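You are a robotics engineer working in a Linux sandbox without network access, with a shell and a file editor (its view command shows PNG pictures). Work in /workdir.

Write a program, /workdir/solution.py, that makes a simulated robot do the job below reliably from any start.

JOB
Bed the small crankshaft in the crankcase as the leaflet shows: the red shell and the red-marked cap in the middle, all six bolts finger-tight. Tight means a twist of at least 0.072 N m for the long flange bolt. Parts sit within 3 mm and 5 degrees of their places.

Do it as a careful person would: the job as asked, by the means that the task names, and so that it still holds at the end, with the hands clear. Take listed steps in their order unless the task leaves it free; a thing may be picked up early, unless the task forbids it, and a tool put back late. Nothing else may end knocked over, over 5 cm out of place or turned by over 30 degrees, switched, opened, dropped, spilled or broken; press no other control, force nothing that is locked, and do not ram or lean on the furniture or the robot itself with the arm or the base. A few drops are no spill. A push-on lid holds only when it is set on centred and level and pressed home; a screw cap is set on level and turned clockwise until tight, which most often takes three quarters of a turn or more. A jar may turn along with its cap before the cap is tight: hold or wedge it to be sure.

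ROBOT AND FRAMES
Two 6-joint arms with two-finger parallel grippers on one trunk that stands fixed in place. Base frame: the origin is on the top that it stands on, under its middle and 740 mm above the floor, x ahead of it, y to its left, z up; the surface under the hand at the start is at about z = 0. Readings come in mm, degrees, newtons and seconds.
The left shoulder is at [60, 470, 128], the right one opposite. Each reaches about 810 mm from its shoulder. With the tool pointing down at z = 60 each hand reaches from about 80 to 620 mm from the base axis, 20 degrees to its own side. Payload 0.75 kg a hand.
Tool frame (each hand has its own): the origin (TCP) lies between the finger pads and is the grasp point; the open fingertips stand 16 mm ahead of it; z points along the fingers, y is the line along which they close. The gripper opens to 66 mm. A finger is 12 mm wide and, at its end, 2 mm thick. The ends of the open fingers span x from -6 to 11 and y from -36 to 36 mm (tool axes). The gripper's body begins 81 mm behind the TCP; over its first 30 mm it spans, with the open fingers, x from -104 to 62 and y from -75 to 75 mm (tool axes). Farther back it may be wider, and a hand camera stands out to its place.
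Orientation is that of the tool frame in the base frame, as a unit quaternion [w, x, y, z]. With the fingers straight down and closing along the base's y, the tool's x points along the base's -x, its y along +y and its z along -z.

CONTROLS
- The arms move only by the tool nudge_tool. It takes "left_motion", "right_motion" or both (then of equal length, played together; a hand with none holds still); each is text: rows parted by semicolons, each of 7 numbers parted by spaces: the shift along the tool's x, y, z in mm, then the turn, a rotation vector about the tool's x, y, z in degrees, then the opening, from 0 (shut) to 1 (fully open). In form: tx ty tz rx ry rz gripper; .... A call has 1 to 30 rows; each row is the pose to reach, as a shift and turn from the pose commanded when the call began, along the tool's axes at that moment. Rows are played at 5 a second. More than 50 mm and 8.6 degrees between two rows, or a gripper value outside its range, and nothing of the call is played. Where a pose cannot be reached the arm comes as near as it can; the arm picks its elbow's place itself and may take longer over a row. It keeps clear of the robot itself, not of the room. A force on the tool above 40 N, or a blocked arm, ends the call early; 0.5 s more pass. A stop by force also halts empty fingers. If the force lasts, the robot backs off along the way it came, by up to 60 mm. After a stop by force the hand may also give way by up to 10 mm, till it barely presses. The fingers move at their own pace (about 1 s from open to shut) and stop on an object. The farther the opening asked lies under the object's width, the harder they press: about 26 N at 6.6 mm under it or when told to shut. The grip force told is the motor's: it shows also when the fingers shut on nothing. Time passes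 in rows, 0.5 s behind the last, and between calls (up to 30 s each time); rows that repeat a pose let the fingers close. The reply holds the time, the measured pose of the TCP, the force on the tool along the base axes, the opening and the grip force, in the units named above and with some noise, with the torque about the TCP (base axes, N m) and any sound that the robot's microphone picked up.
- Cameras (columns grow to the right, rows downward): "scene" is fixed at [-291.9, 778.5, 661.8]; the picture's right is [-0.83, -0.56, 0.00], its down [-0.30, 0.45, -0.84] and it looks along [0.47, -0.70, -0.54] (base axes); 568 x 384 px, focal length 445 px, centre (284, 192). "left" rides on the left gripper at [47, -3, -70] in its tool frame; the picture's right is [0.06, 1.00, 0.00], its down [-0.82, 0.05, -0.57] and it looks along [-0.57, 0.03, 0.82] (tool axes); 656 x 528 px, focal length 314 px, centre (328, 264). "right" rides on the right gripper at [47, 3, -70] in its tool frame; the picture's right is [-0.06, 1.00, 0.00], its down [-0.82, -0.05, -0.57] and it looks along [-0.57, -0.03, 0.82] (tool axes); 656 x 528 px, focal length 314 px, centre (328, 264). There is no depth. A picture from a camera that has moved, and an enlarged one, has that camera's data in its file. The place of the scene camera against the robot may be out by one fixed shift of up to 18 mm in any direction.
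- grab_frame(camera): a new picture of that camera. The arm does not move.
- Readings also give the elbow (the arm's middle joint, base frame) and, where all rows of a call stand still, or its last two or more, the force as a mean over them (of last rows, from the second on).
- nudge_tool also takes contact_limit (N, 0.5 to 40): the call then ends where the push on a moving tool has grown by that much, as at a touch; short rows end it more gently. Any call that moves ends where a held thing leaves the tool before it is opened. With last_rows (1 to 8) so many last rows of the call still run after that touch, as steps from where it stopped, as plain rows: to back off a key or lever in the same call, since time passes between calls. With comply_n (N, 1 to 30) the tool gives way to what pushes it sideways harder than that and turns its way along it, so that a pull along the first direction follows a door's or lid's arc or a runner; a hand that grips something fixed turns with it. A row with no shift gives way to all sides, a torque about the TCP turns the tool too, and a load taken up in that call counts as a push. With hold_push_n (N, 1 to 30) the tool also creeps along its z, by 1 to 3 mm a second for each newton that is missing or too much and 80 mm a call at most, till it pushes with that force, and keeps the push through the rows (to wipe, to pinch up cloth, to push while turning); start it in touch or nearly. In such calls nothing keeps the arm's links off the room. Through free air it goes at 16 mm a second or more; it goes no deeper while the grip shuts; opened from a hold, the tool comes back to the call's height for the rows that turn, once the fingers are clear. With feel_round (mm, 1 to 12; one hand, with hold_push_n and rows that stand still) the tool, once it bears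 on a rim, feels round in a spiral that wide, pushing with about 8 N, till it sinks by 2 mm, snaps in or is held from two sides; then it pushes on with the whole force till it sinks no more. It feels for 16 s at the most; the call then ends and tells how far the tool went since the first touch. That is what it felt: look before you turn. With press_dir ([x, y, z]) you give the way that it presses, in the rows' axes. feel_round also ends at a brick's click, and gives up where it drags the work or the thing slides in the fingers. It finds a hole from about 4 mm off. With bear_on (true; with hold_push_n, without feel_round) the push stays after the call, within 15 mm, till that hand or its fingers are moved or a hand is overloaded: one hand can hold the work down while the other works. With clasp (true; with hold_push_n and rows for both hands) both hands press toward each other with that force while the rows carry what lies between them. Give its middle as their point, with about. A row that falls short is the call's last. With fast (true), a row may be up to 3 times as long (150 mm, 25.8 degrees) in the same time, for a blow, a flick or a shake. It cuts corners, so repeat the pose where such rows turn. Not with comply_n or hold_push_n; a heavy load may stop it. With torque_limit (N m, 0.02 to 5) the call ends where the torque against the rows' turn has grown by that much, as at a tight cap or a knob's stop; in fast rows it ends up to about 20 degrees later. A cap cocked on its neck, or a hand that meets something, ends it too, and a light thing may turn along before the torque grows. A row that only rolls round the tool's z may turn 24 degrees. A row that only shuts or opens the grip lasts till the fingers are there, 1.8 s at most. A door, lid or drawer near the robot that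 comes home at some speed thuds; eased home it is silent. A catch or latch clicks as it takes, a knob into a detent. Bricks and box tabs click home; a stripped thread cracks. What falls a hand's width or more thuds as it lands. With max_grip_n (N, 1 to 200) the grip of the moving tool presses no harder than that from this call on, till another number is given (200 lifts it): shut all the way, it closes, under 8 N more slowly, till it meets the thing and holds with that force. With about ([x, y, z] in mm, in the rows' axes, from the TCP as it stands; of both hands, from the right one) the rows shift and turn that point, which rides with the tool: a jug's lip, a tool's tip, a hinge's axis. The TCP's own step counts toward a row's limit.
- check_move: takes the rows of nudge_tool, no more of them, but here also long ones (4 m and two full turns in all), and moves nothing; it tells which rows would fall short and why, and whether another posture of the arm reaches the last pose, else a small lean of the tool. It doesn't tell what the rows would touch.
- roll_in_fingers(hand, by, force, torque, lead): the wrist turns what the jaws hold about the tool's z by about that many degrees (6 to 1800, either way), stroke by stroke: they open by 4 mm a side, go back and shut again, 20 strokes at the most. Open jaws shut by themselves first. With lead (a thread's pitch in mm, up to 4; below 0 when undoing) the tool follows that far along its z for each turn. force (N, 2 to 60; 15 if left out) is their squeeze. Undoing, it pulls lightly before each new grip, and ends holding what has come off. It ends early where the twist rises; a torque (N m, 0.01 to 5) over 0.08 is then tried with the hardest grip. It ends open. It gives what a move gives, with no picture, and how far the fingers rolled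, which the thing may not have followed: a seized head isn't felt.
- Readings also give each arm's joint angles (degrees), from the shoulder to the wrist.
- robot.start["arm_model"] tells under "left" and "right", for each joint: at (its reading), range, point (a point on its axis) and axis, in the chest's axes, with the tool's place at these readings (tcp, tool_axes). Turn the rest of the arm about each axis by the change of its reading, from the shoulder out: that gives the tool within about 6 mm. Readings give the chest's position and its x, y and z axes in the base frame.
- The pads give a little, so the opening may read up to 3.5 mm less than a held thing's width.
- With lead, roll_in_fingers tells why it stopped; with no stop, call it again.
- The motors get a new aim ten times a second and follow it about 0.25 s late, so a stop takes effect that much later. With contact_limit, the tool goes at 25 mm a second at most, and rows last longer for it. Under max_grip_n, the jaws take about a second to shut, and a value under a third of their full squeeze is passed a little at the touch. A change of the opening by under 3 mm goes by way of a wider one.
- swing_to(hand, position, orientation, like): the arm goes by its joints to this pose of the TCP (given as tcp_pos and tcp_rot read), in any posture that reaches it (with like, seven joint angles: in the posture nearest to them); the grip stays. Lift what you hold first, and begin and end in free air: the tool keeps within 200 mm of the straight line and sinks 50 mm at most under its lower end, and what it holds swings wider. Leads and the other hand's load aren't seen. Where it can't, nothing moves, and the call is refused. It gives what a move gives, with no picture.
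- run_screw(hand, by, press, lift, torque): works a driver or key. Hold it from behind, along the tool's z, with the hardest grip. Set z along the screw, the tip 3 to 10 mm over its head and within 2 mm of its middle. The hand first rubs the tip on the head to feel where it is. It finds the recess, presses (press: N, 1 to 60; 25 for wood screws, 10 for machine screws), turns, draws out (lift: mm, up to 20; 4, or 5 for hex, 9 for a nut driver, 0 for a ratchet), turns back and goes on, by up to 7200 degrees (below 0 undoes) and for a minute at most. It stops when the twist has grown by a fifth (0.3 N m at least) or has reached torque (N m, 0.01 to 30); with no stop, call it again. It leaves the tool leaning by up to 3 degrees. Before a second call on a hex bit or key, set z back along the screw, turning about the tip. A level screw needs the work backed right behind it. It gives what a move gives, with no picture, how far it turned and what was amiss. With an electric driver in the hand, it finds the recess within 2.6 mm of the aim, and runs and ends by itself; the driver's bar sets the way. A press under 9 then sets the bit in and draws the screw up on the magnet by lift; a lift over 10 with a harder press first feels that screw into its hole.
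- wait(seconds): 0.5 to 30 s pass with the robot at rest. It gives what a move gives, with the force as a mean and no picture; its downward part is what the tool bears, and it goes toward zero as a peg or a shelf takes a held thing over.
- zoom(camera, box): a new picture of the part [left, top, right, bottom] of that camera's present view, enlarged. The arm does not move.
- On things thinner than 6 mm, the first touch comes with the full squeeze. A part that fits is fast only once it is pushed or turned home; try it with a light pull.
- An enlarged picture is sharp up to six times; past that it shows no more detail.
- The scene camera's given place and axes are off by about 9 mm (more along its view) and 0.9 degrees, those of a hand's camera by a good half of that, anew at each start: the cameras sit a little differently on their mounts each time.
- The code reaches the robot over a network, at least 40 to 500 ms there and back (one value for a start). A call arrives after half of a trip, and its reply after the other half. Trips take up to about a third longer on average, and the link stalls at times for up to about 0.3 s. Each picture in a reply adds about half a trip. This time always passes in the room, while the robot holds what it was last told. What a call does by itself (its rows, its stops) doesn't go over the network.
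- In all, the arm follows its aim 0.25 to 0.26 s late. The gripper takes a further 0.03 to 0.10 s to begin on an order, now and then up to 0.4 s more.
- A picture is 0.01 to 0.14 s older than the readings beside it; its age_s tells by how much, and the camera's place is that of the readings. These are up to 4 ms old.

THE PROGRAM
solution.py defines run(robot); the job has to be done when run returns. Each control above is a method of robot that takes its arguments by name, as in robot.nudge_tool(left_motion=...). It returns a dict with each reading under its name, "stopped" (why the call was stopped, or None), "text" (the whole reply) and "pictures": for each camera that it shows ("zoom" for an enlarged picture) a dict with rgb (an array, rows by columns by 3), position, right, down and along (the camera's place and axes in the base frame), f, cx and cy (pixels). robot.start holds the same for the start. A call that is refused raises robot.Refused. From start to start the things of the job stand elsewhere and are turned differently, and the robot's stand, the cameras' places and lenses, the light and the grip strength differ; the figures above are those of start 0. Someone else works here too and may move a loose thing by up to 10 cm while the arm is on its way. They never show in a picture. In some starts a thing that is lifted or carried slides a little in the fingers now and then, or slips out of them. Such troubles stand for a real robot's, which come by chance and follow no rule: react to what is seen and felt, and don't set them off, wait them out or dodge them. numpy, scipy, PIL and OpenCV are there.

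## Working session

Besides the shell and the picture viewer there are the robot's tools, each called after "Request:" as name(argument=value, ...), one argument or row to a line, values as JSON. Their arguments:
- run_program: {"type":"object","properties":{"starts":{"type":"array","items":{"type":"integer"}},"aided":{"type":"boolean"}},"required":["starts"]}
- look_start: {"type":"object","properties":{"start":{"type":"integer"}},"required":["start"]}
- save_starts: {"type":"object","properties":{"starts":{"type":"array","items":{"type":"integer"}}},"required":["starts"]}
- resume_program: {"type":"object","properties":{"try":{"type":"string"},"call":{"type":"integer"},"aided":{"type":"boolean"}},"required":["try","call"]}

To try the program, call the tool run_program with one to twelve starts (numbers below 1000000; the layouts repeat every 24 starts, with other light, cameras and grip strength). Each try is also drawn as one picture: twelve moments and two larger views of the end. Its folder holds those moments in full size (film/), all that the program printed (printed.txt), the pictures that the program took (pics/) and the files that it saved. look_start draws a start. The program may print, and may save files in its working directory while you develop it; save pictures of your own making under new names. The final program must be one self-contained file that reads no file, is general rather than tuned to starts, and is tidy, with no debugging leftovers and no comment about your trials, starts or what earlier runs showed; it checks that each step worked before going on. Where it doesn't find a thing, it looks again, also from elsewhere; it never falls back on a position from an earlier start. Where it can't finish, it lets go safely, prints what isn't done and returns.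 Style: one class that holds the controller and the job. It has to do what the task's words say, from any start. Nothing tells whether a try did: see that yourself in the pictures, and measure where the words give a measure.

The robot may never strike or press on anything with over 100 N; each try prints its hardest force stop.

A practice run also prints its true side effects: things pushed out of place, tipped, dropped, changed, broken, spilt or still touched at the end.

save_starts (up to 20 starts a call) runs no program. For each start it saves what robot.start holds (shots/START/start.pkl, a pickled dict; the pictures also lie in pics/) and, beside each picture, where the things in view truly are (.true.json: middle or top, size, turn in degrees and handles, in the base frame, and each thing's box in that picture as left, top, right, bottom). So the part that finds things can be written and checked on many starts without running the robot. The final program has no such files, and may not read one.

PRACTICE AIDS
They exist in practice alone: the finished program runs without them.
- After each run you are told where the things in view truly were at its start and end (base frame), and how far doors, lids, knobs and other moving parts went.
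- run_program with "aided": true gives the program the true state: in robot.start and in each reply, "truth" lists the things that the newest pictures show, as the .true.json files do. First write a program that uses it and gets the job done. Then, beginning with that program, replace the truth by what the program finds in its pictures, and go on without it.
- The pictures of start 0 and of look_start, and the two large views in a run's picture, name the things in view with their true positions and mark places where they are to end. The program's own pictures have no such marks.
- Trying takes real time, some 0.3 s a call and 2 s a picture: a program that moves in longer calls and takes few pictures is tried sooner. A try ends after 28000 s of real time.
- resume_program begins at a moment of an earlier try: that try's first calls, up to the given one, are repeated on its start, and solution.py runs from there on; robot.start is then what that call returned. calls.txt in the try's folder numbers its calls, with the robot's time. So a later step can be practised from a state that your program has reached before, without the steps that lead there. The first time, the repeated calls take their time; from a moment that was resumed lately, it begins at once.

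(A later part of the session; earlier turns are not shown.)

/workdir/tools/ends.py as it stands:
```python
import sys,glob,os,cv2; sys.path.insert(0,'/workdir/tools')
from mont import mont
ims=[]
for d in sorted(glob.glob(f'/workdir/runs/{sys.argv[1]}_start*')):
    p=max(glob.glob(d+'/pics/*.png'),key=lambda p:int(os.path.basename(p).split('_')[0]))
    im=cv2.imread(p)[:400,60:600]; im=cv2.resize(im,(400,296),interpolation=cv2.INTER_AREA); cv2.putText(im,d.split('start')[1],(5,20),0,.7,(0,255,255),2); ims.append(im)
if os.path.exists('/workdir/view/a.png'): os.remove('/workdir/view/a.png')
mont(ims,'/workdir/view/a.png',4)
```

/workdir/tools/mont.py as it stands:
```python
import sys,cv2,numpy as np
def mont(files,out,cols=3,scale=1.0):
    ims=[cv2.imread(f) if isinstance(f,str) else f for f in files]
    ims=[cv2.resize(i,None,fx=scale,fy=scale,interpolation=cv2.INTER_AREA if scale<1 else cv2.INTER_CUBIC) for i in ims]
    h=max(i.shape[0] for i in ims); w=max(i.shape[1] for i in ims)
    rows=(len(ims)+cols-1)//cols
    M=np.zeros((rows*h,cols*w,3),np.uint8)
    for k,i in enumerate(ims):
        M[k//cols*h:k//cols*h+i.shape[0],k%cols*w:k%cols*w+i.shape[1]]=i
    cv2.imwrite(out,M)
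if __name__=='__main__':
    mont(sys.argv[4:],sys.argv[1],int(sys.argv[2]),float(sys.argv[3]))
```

Request:
run_program(
  starts=[230,231,232,233,234,235,236,237,238,239],
)

```text
start 230: the program ran to its end; ended at 2765 s after 1583 calls; force stops 0; side effects: none; picture: runs/053_start230/film.png
truly, at the start (base frame, mm): small crankshaft middle [200.0, 296.0, 42.0], turned -91.0 degrees; copper bearing shell middle [113.0, 354.0, 21.0], turned -119.0 degrees; narrow main cap middle [94.0, -141.0, 14.0], turned -97.0 degrees; red bearing shell middle [64.0, 263.0, 21.0], turned -119.0 degrees; wide main cap middle [218.0, -178.0, 14.0], turned -98.0 degrees; copper bearing shell middle [88.0, 309.0, 21.0], turned -119.0 degrees; narrow main cap middle [170.0, -290.0, 14.0], turned -85.0 degrees; long flange bolt middle [-1.0, -220.0, 29.0], turned -79.0 degrees; long flange bolt middle [44.0, -211.0, 29.0], turned -79.0 degrees; long flange bolt middle [8.0, -265.0, 29.0], turned -79.0 degrees; long flange bolt middle [53.0, -256.0, 29.0], turned -79.0 degrees; long flange bolt middle [17.0, -310.0, 29.0], turned -79.0 degrees; long flange bolt middle [62.0, -301.0, 29.0], turned -79.0 degrees; leaflet middle [417.0, -90.0, 133.0], turned -88.0 degrees; crankshaft holder middle [200.0, 286.0, 19.0], turned -91.0 degrees; shell holder middle [88.0, 309.0, 12.0], turned -119.0 degrees
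truly, at the end (base frame, mm): small crankshaft middle [160.0, 39.0, 72.0], turned -90.0 degrees; narrow main cap middle [160.0, -36.0, 86.0], turned -89.0 degrees; wide main cap middle [160.0, 30.0, 86.0], turned -90.0 degrees; narrow main cap middle [160.0, 96.0, 86.0], turned -90.0 degrees; long flange bolt middle [187.0, 30.0, 85.0], turned -107.0 degrees; long flange bolt middle [133.0, 30.0, 85.0], turned -166.0 degrees; long flange bolt middle [187.0, -36.0, 85.0], turned -105.0 degrees; long flange bolt middle [134.0, -36.0, 85.0], turned -105.0 degrees; long flange bolt middle [187.0, 96.0, 85.0], turned -168.0 degrees; long flange bolt middle [133.0, 96.0, 85.0], turned -170.0 degrees; crankshaft holder middle [200.0, 286.0, 19.0], turned -91.0 degrees; shell holder middle [88.0, 310.0, 12.0], turned -119.0 degrees; long bolt holder middle [30.0, -260.0, 15.0], turned -79.0 degrees; leaflet middle [417.0, -90.0, 133.0], turned -88.0 degrees
Done: the crankshaft is bedded and all six bolts are finger-tight.

start 231: the program ran to its end; ended at 2361 s after 1508 calls; force stops 0; side effects: none; picture: runs/053_start231/film.png
truly, at the start (base frame, mm): small crankshaft middle [216.0, 273.0, 42.0], turned -65.0 degrees; copper bearing shell middle [-7.0, 232.0, 21.0], turned -88.0 degrees; narrow main cap middle [217.0, -284.0, 14.0], turned -111.0 degrees; red bearing shell middle [-4.0, 128.0, 21.0], turned -88.0 degrees; wide main cap middle [249.0, -213.0, 14.0], turned -60.0 degrees; copper bearing shell middle [-5.0, 180.0, 21.0], turned -88.0 degrees; narrow main cap middle [308.0, -323.0, 14.0], turned -114.0 degrees; crankshaft holder middle [220.0, 264.0, 19.0], turned -65.0 degrees; grey bench bin middle [590.0,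 450.0, 38.0], turned -94.0 degrees; long bolt holder middle [118.0, -243.0, 15.0], turned -91.0 degrees
truly, at the end (base frame, mm): small crankshaft middle [160.0, -11.0, 72.0], turned -90.0 degrees; narrow main cap middle [160.0, -86.0, 86.0], turned -90.0 degrees; wide main cap middle [160.0, -20.0, 86.0], turned -90.0 degrees; narrow main cap middle [160.0, 46.0, 86.0], turned -90.0 degrees; long flange bolt middle [187.0, -20.0, 85.0], turned -109.0 degrees; long flange bolt middle [134.0, -20.0, 85.0], turned -107.0 degrees; long flange bolt middle [186.0, 46.0, 85.0], turned -124.0 degrees; long flange bolt middle [133.0, 46.0, 85.0], turned -107.0 degrees; long flange bolt middle [187.0, -86.0, 85.0], turned -107.0 degrees; long bolt holder middle [118.0, -243.0, 15.0], turned -91.0 degrees; crankshaft holder middle [220.0, 264.0, 19.0], turned -65.0 degrees; shell holder middle [-6.0, 180.0, 12.0], turned -88.0 degrees; leaflet middle [460.0, 76.0, 133.0], turned -72.0 degrees
Done: the crankshaft is bedded and all six bolts are finger-tight.

start 232: the program ran to its end; ended at 2122 s after 1460 calls; force stops 0; side effects: none; picture: runs/053_start232/film.png
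truly, at the start (base frame, mm): small crankshaft middle [60.0, -247.0, 42.0], turned 100.0 degrees; copper bearing shell middle [168.0, -287.0, 21.0], turned 59.0 degrees; narrow main cap middle [-26.0, 273.0, 14.0], turned 68.0 degrees; red bearing shell middle [222.0, -197.0, 21.0], turned 59.0 degrees; wide main cap middle [80.0, 193.0, 14.0], turned 104.0 degrees; copper bearing shell middle [195.0, -242.0, 21.0], turned 59.0 degrees; narrow main cap middle [166.0, 270.0, 14.0], turned 82.0 degrees; long flange bolt middle [289.0, 148.0, 29.0], turned 57.0 degrees; long flange bolt middle [250.0, 173.0, 29.0], turned 57.0 degrees; long flange bolt middle [314.0, 187.0, 29.0], turned 57.0 degrees; long flange bolt middle [275.0, 212.0, 29.0], turned 57.0 degrees; long flange bolt middle [339.0, 225.0, 29.0], turned 57.0 degrees; long flange bolt middle [300.0, 250.0, 29.0], turned 57.0 degrees; long bolt holder middle [294.0, 199.0, 15.0], turned 57.0 degrees; shell holder middle [195.0, -242.0, 12.0], turned 59.0 degrees; crankshaft holder middle [58.0, -237.0, 19.0], turned 100.0 degrees
truly, at the end (base frame, mm): small crankshaft middle [140.0, 11.0, 72.0], turned 90.0 degrees; narrow main cap middle [140.0, 86.0, 86.0], turned 89.0 degrees; wide main cap middle [140.0, 20.0, 86.0], turned 90.0 degrees; narrow main cap middle [140.0, -46.0, 86.0], turned 90.0 degrees; long flange bolt middle [114.0, 20.0, 85.0], turned -47.0 degrees; long flange bolt middle [166.0, -46.0, 85.0], turned 13.0 degrees; long flange bolt middle [167.0, 20.0, 85.0], turned 13.0 degrees; long flange bolt middle [114.0, 86.0, 85.0], turned 14.0 degrees; long flange bolt middle [113.0, -46.0, 85.0], turned 14.0 degrees; long flange bolt middle [167.0, 86.0, 85.0], turned 13.0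 degrees; shell holder middle [195.0, -243.0, 12.0], turned 59.0 degrees; crankshaft holder middle [58.0, -237.0, 19.0], turned 100.0 degrees; long bolt holder middle [294.0, 199.0, 15.0], turned 57.0 degrees
Done: the crankshaft is bedded and all six bolts are finger-tight.

start 233: the program ran to its end; ended at 2290 s after 1383 calls; force stops 0; side effects: none; picture: runs/053_start233/film.png
truly, at the start (base frame, mm): small crankshaft middle [218.0, 215.0, 42.0], turned -127.0 degrees; copper bearing shell middle [51.0, 254.0, 21.0], turned -104.0 degrees; narrow main cap middle [303.0, -302.0, 14.0], turned -84.0 degrees; red bearing shell middle [26.0, 153.0, 21.0], turned -104.0 degrees; wide main cap middle [289.0, -188.0, 14.0], turned -129.0 degrees; copper bearing shell middle [39.0, 204.0, 21.0], turned -104.0 degrees; narrow main cap middle [201.0, -228.0, 14.0], turned -68.0 degrees; long flange bolt middle [0.0, -172.0, 29.0], turned -87.0 degrees; long flange bolt middle [46.0, -170.0, 29.0], turned -87.0 degrees; long flange bolt middle [2.0, -218.0, 29.0], turned -87.0 degrees; long flange bolt middle [48.0, -215.0, 29.0], turned -87.0 degrees; long flange bolt middle [5.0, -264.0, 29.0], turned -87.0 degrees; long flange bolt middle [51.0, -261.0, 29.0], turned -87.0 degrees; grey bench bin middle [590.0, 450.0, 38.0], turned -94.0 degrees; crankshaft holder middle [212.0, 207.0, 19.0], turned -127.0 degrees; long bolt holder middle [25.0, -217.0, 15.0], turned -87.0 degrees
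truly, at the end (base frame, mm): small crankshaft middle [160.0, -10.0, 72.0], turned -90.0 degrees; narrow main cap middle [160.0, 46.0, 86.0], turned -90.0 degrees; wide main cap middle [160.0, -20.0, 86.0], turned -90.0 degrees; narrow main cap middle [160.0, -86.0, 86.0], turned -91.0 degrees; long flange bolt middle [134.0, -20.0, 85.0], turned -106.0 degrees; long flange bolt middle [187.0, -20.0, 85.0], turned -106.0 degrees; long flange bolt middle [134.0, 46.0, 85.0], turned -105.0 degrees; long flange bolt middle [187.0, 46.0, 85.0], turned -105.0 degrees; long flange bolt middle [134.0, -86.0, 85.0], turned -165.0 degrees; long flange bolt middle [187.0, -86.0, 85.0], turned -104.0 degrees; crankshaft holder middle [212.0, 207.0, 19.0], turned -127.0 degrees; long bolt holder middle [26.0, -217.0, 15.0], turned -87.0 degrees; shell holder middle [38.0, 205.0, 12.0], turned -104.0 degrees
Done: the crankshaft is bedded and all six bolts are finger-tight.

start 234: the program ran to its end; ended at 3154 s after 1845 calls; force stops 0; side effects: none; picture: runs/053_start234/film.png
truly, at the start (base frame, mm): small crankshaft middle [201.0, 326.0, 42.0], turned -105.0 degrees; copper bearing shell middle [-8.0, 265.0, 21.0], turned -84.0 degrees; narrow main cap middle [322.0, -266.0, 14.0], turned -119.0 degrees; red bearing shell middle [3.0, 161.0, 21.0], turned -84.0 degrees; wide main cap middle [181.0, -228.0, 14.0], turned -107.0 degrees; copper bearing shell middle [-2.0, 213.0, 21.0], turned -84.0 degrees; narrow main cap middle [115.0, -356.0, 14.0], turned -97.0 degrees; long flange bolt middle [13.0, -197.0, 29.0], turned -59.0 degrees; long flange bolt middle [52.0, -173.0, 29.0], turned -59.0 degrees; long flange bolt middle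 [36.0, -236.0, 29.0], turned -59.0 degrees; long flange bolt middle [76.0, -213.0, 29.0], turned -59.0 degrees; long flange bolt middle [60.0, -276.0, 29.0], turned -59.0 degrees; long flange bolt middle [99.0, -252.0, 29.0], turned -59.0 degrees; crankshaft holder middle [199.0, 317.0, 19.0], turned -105.0 degrees; long bolt holder middle [56.0, -225.0, 15.0], turned -59.0 degrees; grey bench bin middle [590.0, 450.0, 38.0], turned -94.0 degrees
truly, at the end (base frame, mm): small crankshaft middle [160.0, -10.0, 72.0], turned -90.0 degrees; narrow main cap middle [160.0, 46.0, 86.0], turned -89.0 degrees; wide main cap middle [160.0, -21.0, 86.0], turned -90.0 degrees; copper bearing shell middle [160.0, 46.0, 63.0], turned -90.0 degrees; narrow main cap middle [160.0, -86.0, 86.0], turned -90.0 degrees; long flange bolt middle [187.0, -20.0, 85.0], turned -48.0 degrees; long flange bolt middle [134.0, -20.0, 85.0], turned -47.0 degrees; long flange bolt middle [186.0, 46.0, 85.0], turned -107.0 degrees; long flange bolt middle [133.0, 46.0, 85.0], turned -48.0 degrees; long flange bolt middle [187.0, -86.0, 85.0], turned -37.0 degrees; long flange bolt middle [134.0, -86.0, 85.0], turned -81.0 degrees; crankshaft holder middle [190.0, 322.0, 19.0], turned -95.0 degrees; long bolt holder middle [56.0, -223.0, 15.0], turned -60.0 degrees; shell holder middle [-2.0, 214.0, 12.0], turned -84.0 degrees; leaflet middle [405.0, 85.0, 133.0], turned -99.0 degrees
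Done: the crankshaft is bedded and all six bolts are finger-tight.

start 235: the program ran to its end; ended at 3548 s after 1874 calls; force stops 0; side effects: none; picture: runs/053_start235/film.png
truly, at the start (base frame, mm): small crankshaft middle [255.0, 417.0, 42.0], turned -96.0 degrees; copper bearing shell middle [118.0, 353.0, 21.0], turned -106.0 degrees; narrow main cap middle [260.0, -197.0, 14.0], turned -86.0 degrees; red bearing shell middle [88.0, 253.0, 21.0], turned -106.0 degrees; wide main cap middle [277.0, -57.0, 14.0], turned -62.0 degrees; copper bearing shell middle [103.0, 303.0, 21.0], turned -106.0 degrees; narrow main cap middle [116.0, -286.0, 14.0], turned -107.0 degrees; long flange bolt middle [102.0, -100.0, 29.0], turned -124.0 degrees; long flange bolt middle [140.0, -125.0, 29.0], turned -124.0 degrees; long flange bolt middle [76.0, -138.0, 29.0], turned -124.0 degrees; long flange bolt middle [114.0, -164.0, 29.0], turned -124.0 degrees; long flange bolt middle [51.0, -176.0, 29.0], turned -124.0 degrees; long flange bolt middle [89.0, -202.0, 29.0], turned -124.0 degrees; leaflet middle [463.0, -11.0, 133.0], turned -94.0 degrees; crankshaft holder middle [254.0, 407.0, 19.0], turned -96.0 degrees; long bolt holder middle [95.0, -151.0, 15.0], turned -124.0 degrees
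truly, at the end (base frame, mm): small crankshaft middle [160.0, 90.0, 72.0], turned -90.0 degrees; narrow main cap middle [160.0, 14.0, 86.0], turned -90.0 degrees; wide main cap middle [160.0, 80.0, 86.0], turned 90.0 degrees; narrow main cap middle [160.0, 146.0, 86.0], turned -90.0 degrees; long flange bolt middle [134.0, 14.0, 85.0], turned 173.0 degrees; long flange bolt middle [187.0, 14.0, 85.0], turned -170.0 degrees; long flange bolt middle [133.0, 80.0, 85.0], turned -166.0 degrees; long flange bolt middle [186.0, 80.0, 85.0], turned -167.0 degrees; long flange bolt middle [133.0, 146.0, 85.0], turned 131.0 degrees; long flange bolt middle [187.0, 146.0, 85.0], turned -168.0 degrees; shell holder middle [102.0, 305.0, 12.0], turned -107.0 degrees; long bolt holder middle [95.0, -151.0, 15.0], turned -124.0 degrees; crankshaft holder middle [254.0, 407.0, 19.0], turned -96.0 degrees; leaflet middle [468.0, -11.0, 133.0], turned -93.0 degrees
Done: the crankshaft is bedded and all six bolts are finger-tight.

start 236: the program ran to its end; ended at 2436 s after 1489 calls; force stops 0; side effects: none; picture: runs/053_start236/film.png
truly, at the start (base frame, mm): small crankshaft middle [177.0, 311.0, 42.0], turned -92.0 degrees; copper bearing shell middle [5.0, 219.0, 21.0], turned -75.0 degrees; narrow main cap middle [191.0, -144.0, 14.0], turned -105.0 degrees; red bearing shell middle [31.0, 118.0, 21.0], turned -75.0 degrees; wide main cap middle [289.0, -170.0, 14.0], turned -125.0 degrees; copper bearing shell middle [18.0, 169.0, 21.0], turned -75.0 degrees; narrow main cap middle [219.0, -258.0, 14.0], turned -98.0 degrees; long flange bolt middle [47.0, -203.0, 29.0], turned -63.0 degrees; long flange bolt middle [27.0, -265.0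, 29.0], turned -63.0 degrees; long flange bolt middle [68.0, -244.0, 29.0], turned -63.0 degrees; long flange bolt middle [89.0, -285.0, 29.0], turned -63.0 degrees; crankshaft holder middle [177.0, 301.0, 19.0], turned -92.0 degrees; grey bench bin middle [590.0, 500.0, 38.0], turned -94.0 degrees; leaflet middle [385.0, 105.0, 133.0], turned -96.0 degrees
truly, at the end (base frame, mm): small crankshaft middle [160.0, 39.0, 72.0], turned -90.0 degrees; narrow main cap middle [160.0, -36.0, 86.0], turned -90.0 degrees; wide main cap middle [160.0, 30.0, 86.0], turned -90.0 degrees; narrow main cap middle [160.0, 96.0, 86.0], turned -90.0 degrees; long flange bolt middle [186.0, 30.0, 85.0], turned -108.0 degrees; long flange bolt middle [133.0, 30.0, 85.0], turned -126.0 degrees; long flange bolt middle [187.0, -36.0, 85.0], turned -108.0 degrees; long flange bolt middle [134.0, -36.0, 85.0], turned -107.0 degrees; long flange bolt middle [186.0, 96.0, 85.0], turned -169.0 degrees; long flange bolt middle [133.0, 96.0, 85.0], turned -112.0 degrees; crankshaft holder middle [177.0, 301.0, 19.0], turned -92.0 degrees; long bolt holder middle [48.0, -255.0, 15.0], turned -62.0 degrees; shell holder middle [18.0, 169.0, 12.0], turned -75.0 degrees; leaflet middle [385.0, 105.0, 133.0], turned -96.0 degrees
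Done: the crankshaft is bedded and all six bolts are finger-tight.

start 237: the program ran to its end; ended at 1996 s after 1337 calls; force stops 0; side effects: none; picture: runs/053_start237/film.png
truly, at the start (base frame, mm): small crankshaft middle [202.0, 277.0, 42.0], turned -106.0 degrees; copper bearing shell middle [6.0, 285.0, 21.0], turned -93.0 degrees; narrow main cap middle [210.0, -279.0, 14.0], turned -64.0 degrees; red bearing shell middle [1.0, 181.0, 21.0], turned -93.0 degrees; wide main cap middle [204.0, -184.0, 14.0], turned -104.0 degrees; copper bearing shell middle [3.0, 233.0, 21.0], turned -93.0 degrees; narrow main cap middle [201.0, -391.0, 14.0], turned -102.0 degrees; grey bench bin middle [590.0, 450.0, 38.0], turned -94.0 degrees; long bolt holder middle [72.0, -226.0, 15.0], turned -107.0 degrees; leaflet middle [422.0, -83.0, 133.0], turned -75.0 degrees; crankshaft holder middle [200.0, 268.0, 19.0], turned -106.0 degrees
truly, at the end (base frame, mm): small crankshaft middle [160.0, -11.0, 72.0], turned -90.0 degrees; narrow main cap middle [160.0, 46.0, 86.0], turned -89.0 degrees; wide main cap middle [160.0, -20.0, 86.0], turned -90.0 degrees; narrow main cap middle [160.0, -86.0, 86.0], turned -90.0 degrees; long flange bolt middle [187.0, -20.0, 85.0], turned -106.0 degrees; long flange bolt middle [133.0, 46.0, 85.0], turned -108.0 degrees; long flange bolt middle [186.0, 46.0, 85.0], turned -107.0 degrees; long flange bolt middle [187.0, -86.0, 85.0], turned -105.0 degrees; crankshaft holder middle [199.0, 268.0, 19.0], turned -106.0 degrees; long bolt holder middle [72.0, -226.0, 15.0], turned -108.0 degrees; shell holder middle [3.0, 234.0, 12.0], turned -93.0 degrees; leaflet middle [422.0, -83.0,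 133.0], turned -75.0 degrees
Done: the crankshaft is bedded and all six bolts are finger-tight.

start 238: the program ran to its end; ended at 2542 s after 1756 calls; force stops 0; side effects: none; picture: runs/053_start238/film.png
truly, at the start (base frame, mm): small crankshaft middle [265.0, 367.0, 42.0], turned -99.0 degrees; copper bearing shell middle [50.0, 278.0, 21.0], turned -109.0 degrees; narrow main cap middle [220.0, -179.0, 14.0], turned -118.0 degrees; red bearing shell middle [16.0, 180.0, 21.0], turned -109.0 degrees; wide main cap middle [232.0, -111.0, 14.0], turned -71.0 degrees; copper bearing shell middle [33.0, 229.0, 21.0], turned -109.0 degrees; narrow main cap middle [112.0, -256.0, 14.0], turned -89.0 degrees; long flange bolt middle [99.0, -72.0, 29.0], turned -113.0 degrees; long flange bolt middle [142.0, -89.0, 29.0], turned -113.0 degrees; long flange bolt middle [81.0, -114.0, 29.0], turned -113.0 degrees; long flange bolt middle [124.0, -132.0, 29.0], turned -113.0 degrees; long flange bolt middle [64.0, -157.0, 29.0], turned -113.0 degrees; long flange bolt middle [106.0, -174.0, 29.0], turned -113.0 degrees; leaflet middle [489.0, 5.0, 133.0], turned -106.0 degrees; crankshaft holder middle [263.0, 358.0, 19.0], turned -99.0 degrees; long bolt holder middle [103.0, -123.0, 15.0], turned -113.0 degrees
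truly, at the end (base frame, mm): small crankshaft middle [160.0, 90.0, 72.0], turned -90.0 degrees; narrow main cap middle [160.0, 14.0, 86.0], turned -90.0 degrees; wide main cap middle [160.0, 80.0, 86.0], turned -90.0 degrees; narrow main cap middle [160.0, 146.0, 86.0], turned -90.0 degrees; long flange bolt middle [134.0, 14.0, 85.0], turned -108.0 degrees; long flange bolt middle [187.0, 14.0, 85.0], turned -106.0 degrees; long flange bolt middle [134.0, 80.0, 85.0], turned -105.0 degrees; long flange bolt middle [186.0, 80.0, 85.0], turned -165.0 degrees; long flange bolt middle [134.0, 146.0, 85.0], turned -108.0 degrees; long flange bolt middle [187.0, 146.0, 85.0], turned -99.0 degrees; crankshaft holder middle [264.0, 358.0, 19.0], turned -99.0 degrees; shell holder middle [33.0, 230.0, 12.0], turned -109.0 degrees; long bolt holder middle [102.0, -122.0, 15.0], turned -113.0 degrees
Done: the crankshaft is bedded and all six bolts are finger-tight.

start 239: the program ran to its end; ended at 2773 s after 1596 calls; force stops 0; side effects: none; picture: runs/053_start239/film.png
truly, at the start (base frame, mm): small crankshaft middle [184.0, 233.0, 42.0], turned -97.0 degrees; narrow main cap middle [219.0, -284.0, 14.0], turned -91.0 degrees; red bearing shell middle [50.0, 225.0, 21.0], turned -91.0 degrees; wide main cap middle [254.0, -194.0, 14.0], turned -98.0 degrees; narrow main cap middle [231.0, -348.0, 14.0], turned -126.0 degrees; long flange bolt middle [83.0, -199.0, 29.0], turned -127.0 degrees; long flange bolt middle [120.0, -226.0, 29.0], turned -127.0 degrees; long flange bolt middle [56.0, -235.0, 29.0], turned -127.0 degrees; long flange bolt middle [92.0, -263.0, 29.0], turned -127.0 degrees; long flange bolt middle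 [28.0, -272.0, 29.0], turned -127.0 degrees; long flange bolt middle [65.0, -300.0, 29.0], turned -127.0 degrees; long bolt holder middle [74.0, -249.0, 15.0], turned -127.0 degrees; grey bench bin middle [590.0, 450.0, 38.0], turned -94.0 degrees; crankshaft holder middle [183.0, 223.0, 19.0], turned -97.0 degrees; leaflet middle [416.0, 111.0, 133.0], turned -92.0 degrees; shell holder middle [51.0, 277.0, 12.0], turned -91.0 degrees
truly, at the end (base frame, mm): small crankshaft middle [160.0, -11.0, 72.0], turned -90.0 degrees; narrow main cap middle [160.0, 46.0, 86.0], turned -90.0 degrees; wide main cap middle [160.0, -20.0, 86.0], turned -89.0 degrees; narrow main cap middle [160.0, -86.0, 86.0], turned -90.0 degrees; long flange bolt middle [133.0, -20.0, 85.0], turned 174.0 degrees; long flange bolt middle [187.0, -20.0, 85.0], turned -168.0 degrees; long flange bolt middle [133.0, 46.0, 85.0], turned 131.0 degrees; long flange bolt middle [186.0, 46.0, 85.0], turned -168.0 degrees; long flange bolt middle [134.0, -86.0, 85.0], turned 174.0 degrees; long flange bolt middle [186.0, -86.0, 85.0], turned -168.0 degrees; long bolt holder middle [74.0, -249.0, 15.0], turned -127.0 degrees; crankshaft holder middle [183.0, 223.0, 19.0], turned -97.0 degrees; shell holder middle [52.0, 274.0, 12.0], turned -91.0 degrees; leaflet middle [416.0, 111.0, 133.0], turned -92.0 degrees
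Done: the crankshaft is bedded and all six bolts are finger-tight.
```

```bash
cd /workdir; cmp solution.py tools/solution_v5.py && cmp solution.py runs/053_start230/solution.py && echo same; grep -nE "open\(|pickle|truth|/workdir" solution.py | head; python3 tools/ends.py 053; python3 - <<'E'
import cv2,numpy as np,glob
ims=[cv2.imread('/workdir/runs/053_start%d/film.png'%n) for n in (231,237,234,235)]
ims=[cv2.resize(i[600:,:],(1280,400)) if k<2 else cv2.resize(i[:600],(1280,600)) for k,i in enumerate(ims)]
cv2.imwrite('/workdir/view/b.png',np.vstack([np.hstack([ims[0][:,:640],ims[1][:,:640]]),ims[2],ims[3]]))
for n in range(230,240):
    L=[l.split() for l in open('/workdir/runs/053_start%d/calls.txt'%n)]
    t=[float(l[1]) for l in L if len(l)>3]
    print(n,'swing',sum('swing_to' in l for l in L),'pics',len(glob.glob('/workdir/runs/053_start%d/pics/*.png'%n)),'gaps>25s',int((np.diff(t)>25).sum()))
E
```

```text
same
970:        """Whether the arm gets down to this pose without meeting the robot, by its readings and in truth."""
230 swing 2 pics 112 gaps>25s 0
231 swing 2 pics 102 gaps>25s 0
232 swing 2 pics 101 gaps>25s 0
233 swing 2 pics 100 gaps>25s 0
234 swing 5 pics 144 gaps>25s 2
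235 swing 3 pics 149 gaps>25s 0
236 swing 2 pics 121 gaps>25s 0
237 swing 2 pics 99 gaps>25s 0
238 swing 2 pics 121 gaps>25s 0
239 swing 2 pics 115 gaps>25s 0
```

View /workdir/view/a.png

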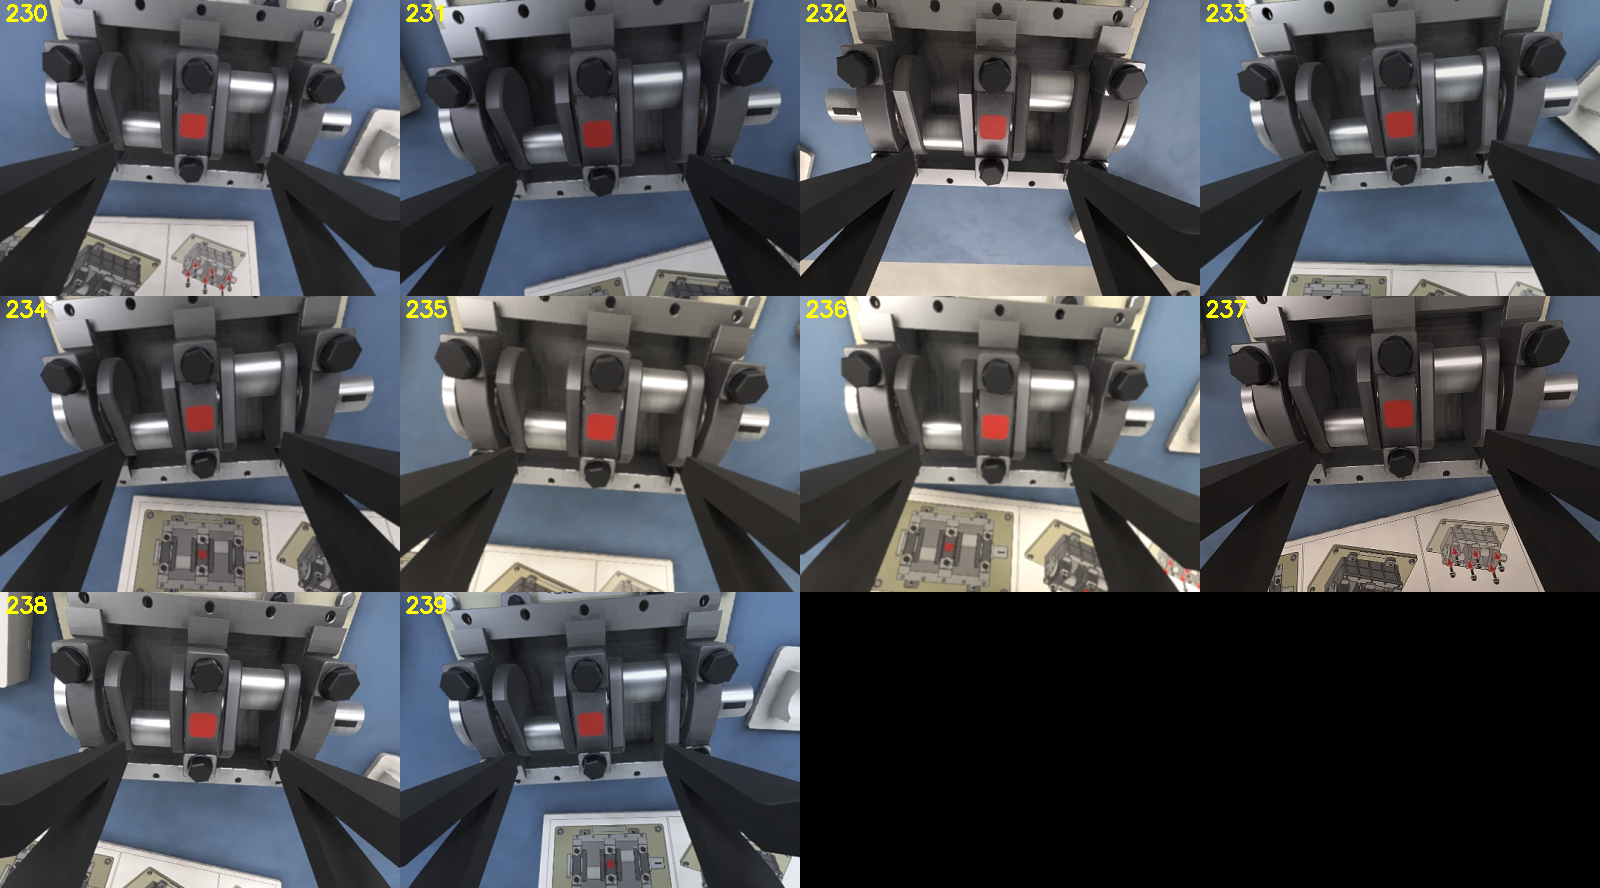

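View /workdir/view/b.png

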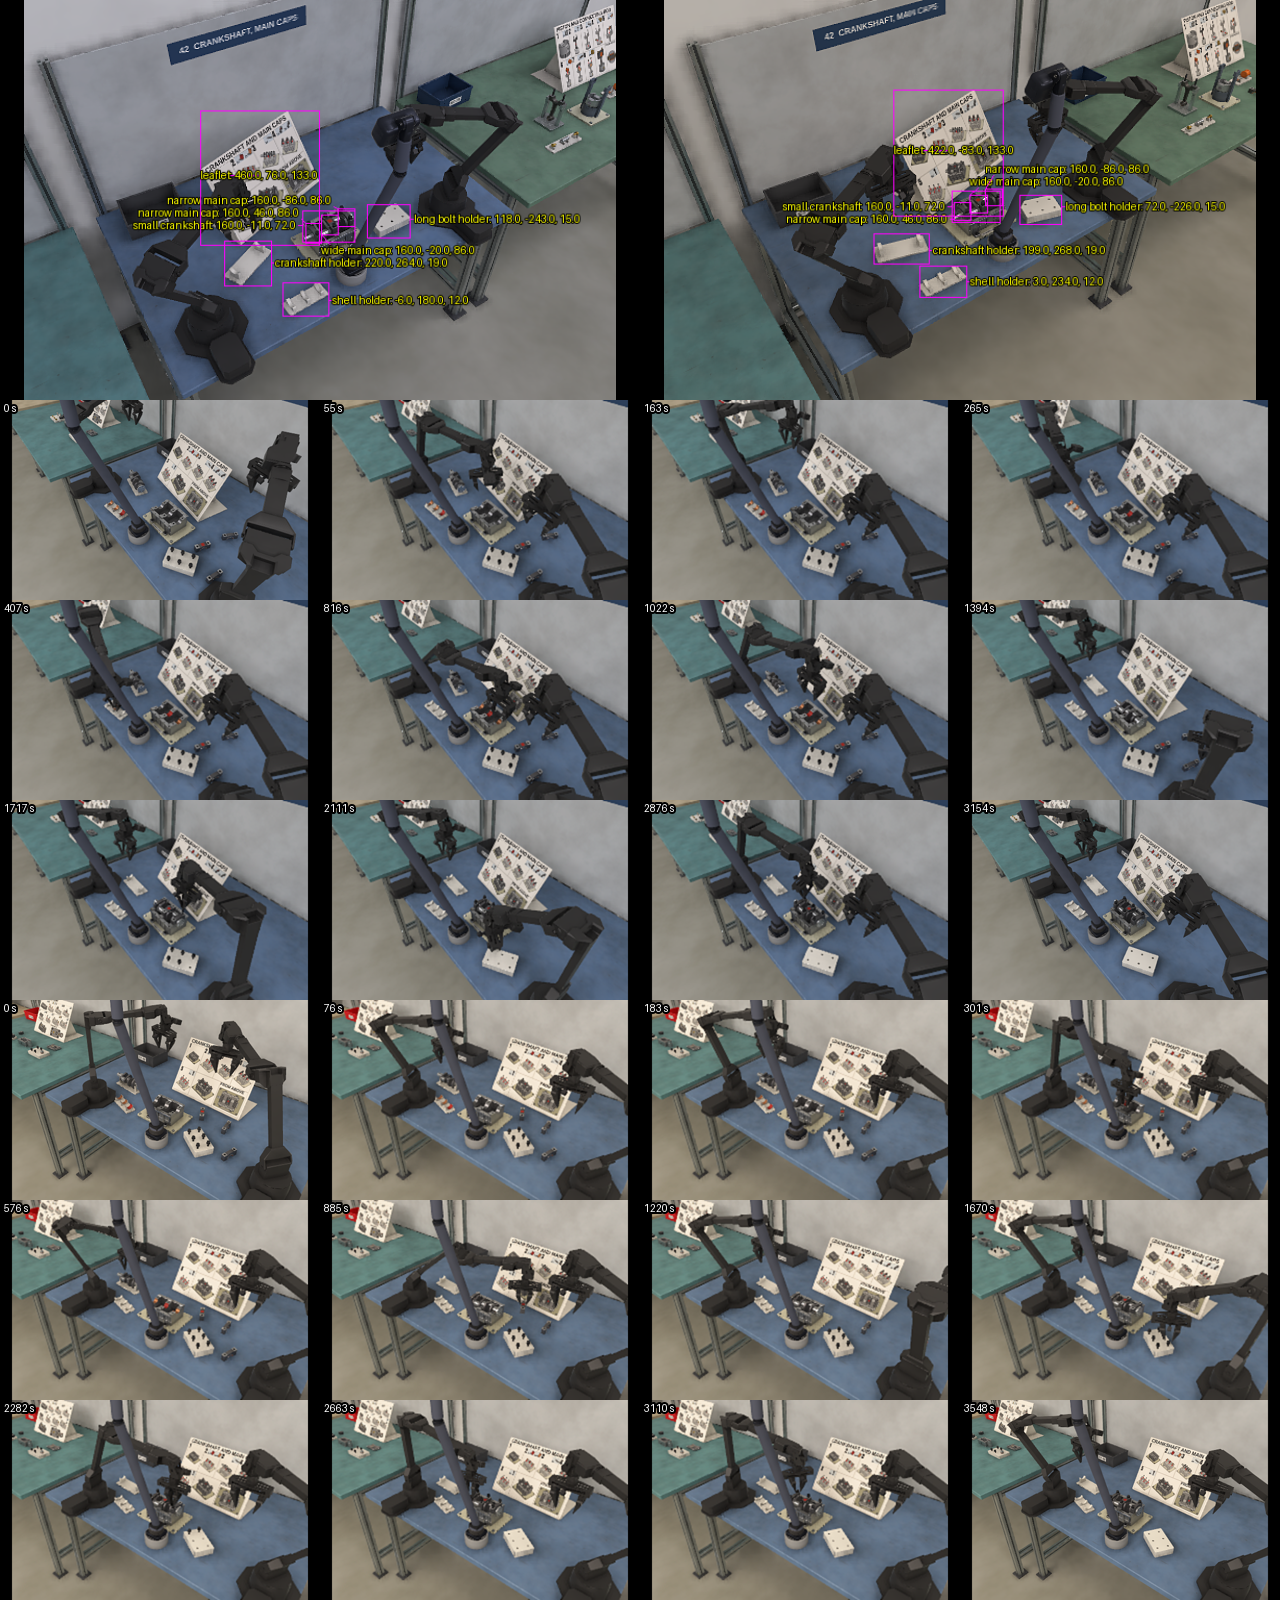

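```bash
cd /workdir && python3 - <<'E'
import cv2,numpy as np,glob,os
rows=[]
for n,(a,b) in ((234,(30,86)),(235,(50,106))):
    F=sorted(glob.glob('/workdir/runs/053_start%d/pics/*.png'%n),key=lambda p:int(os.path.basename(p).split('_')[0]))[a:b]
    ims=[]
    for p in F:
        i=cv2.resize(cv2.imread(p),(140,112)); cv2.putText(i,os.path.basename(p).split('_')[0],(2,12),0,.4,(0,255,255),1); ims.append(i)
    rows+=[np.hstack(ims[k:k+14]) for k in range(0,56,14)]+[np.zeros((8,1960,3),np.uint8)]
cv2.imwrite('/workdir/view/a.png',np.vstack(rows))
E
```

```text
(no output)
```

View /workdir/view/a.png

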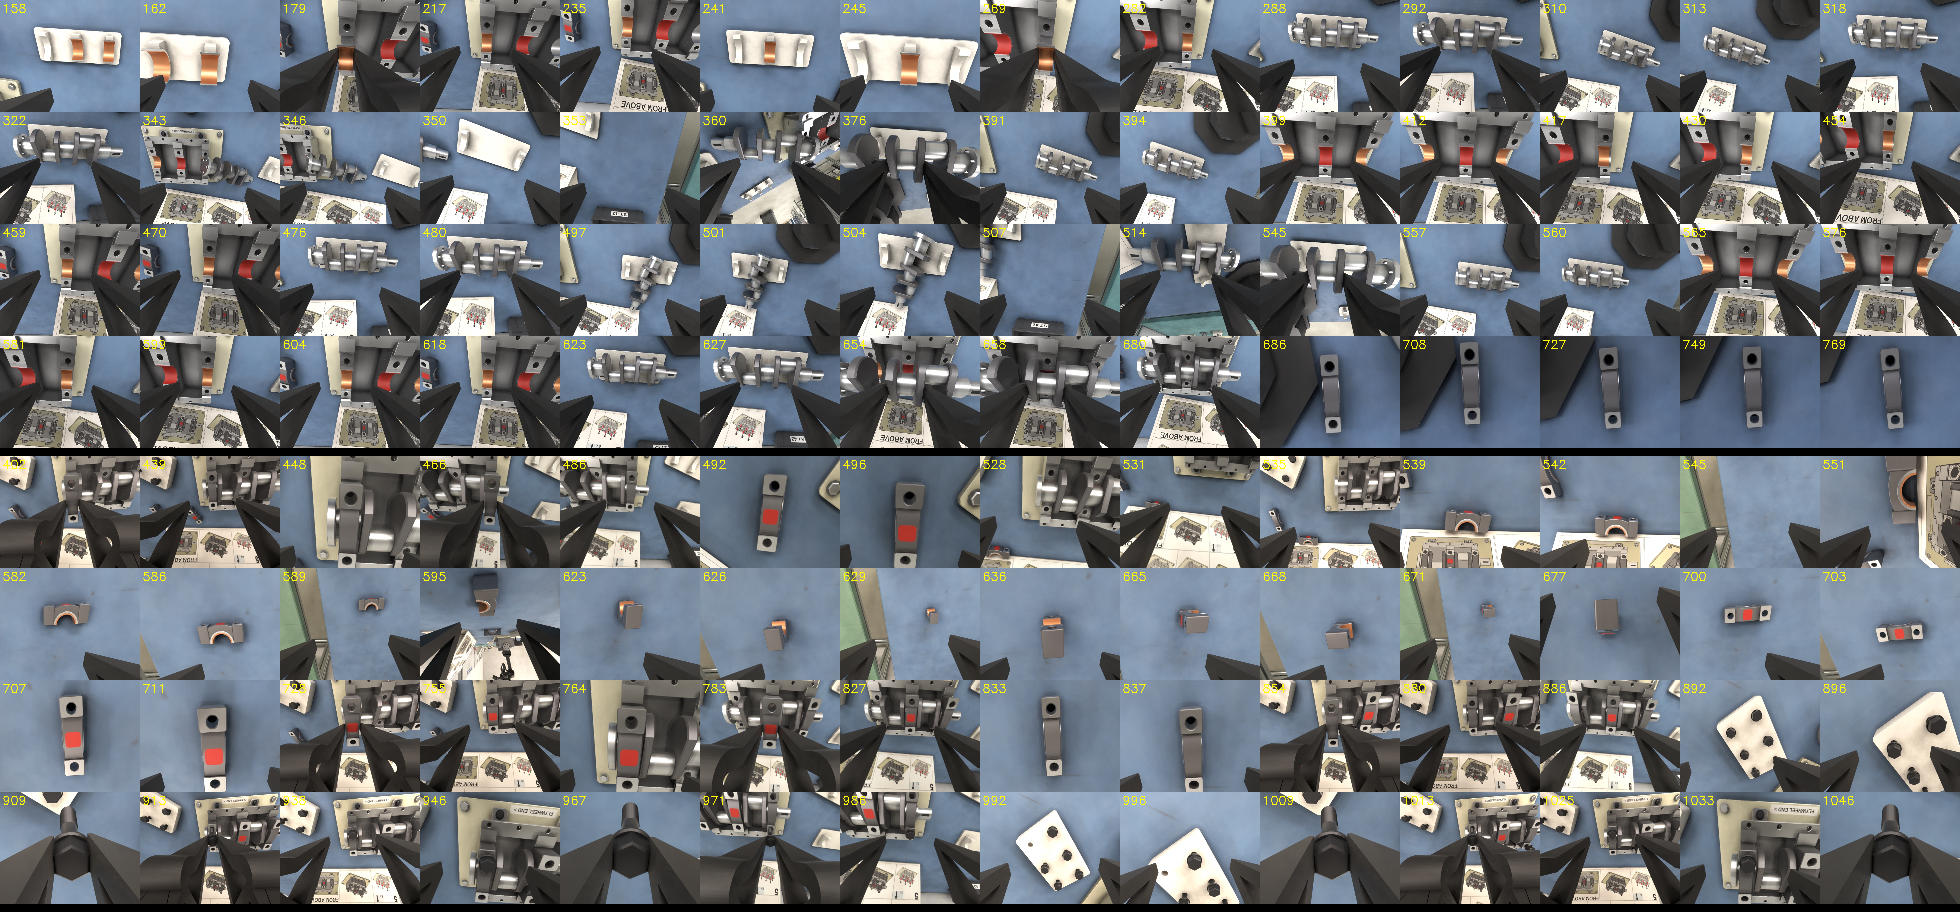

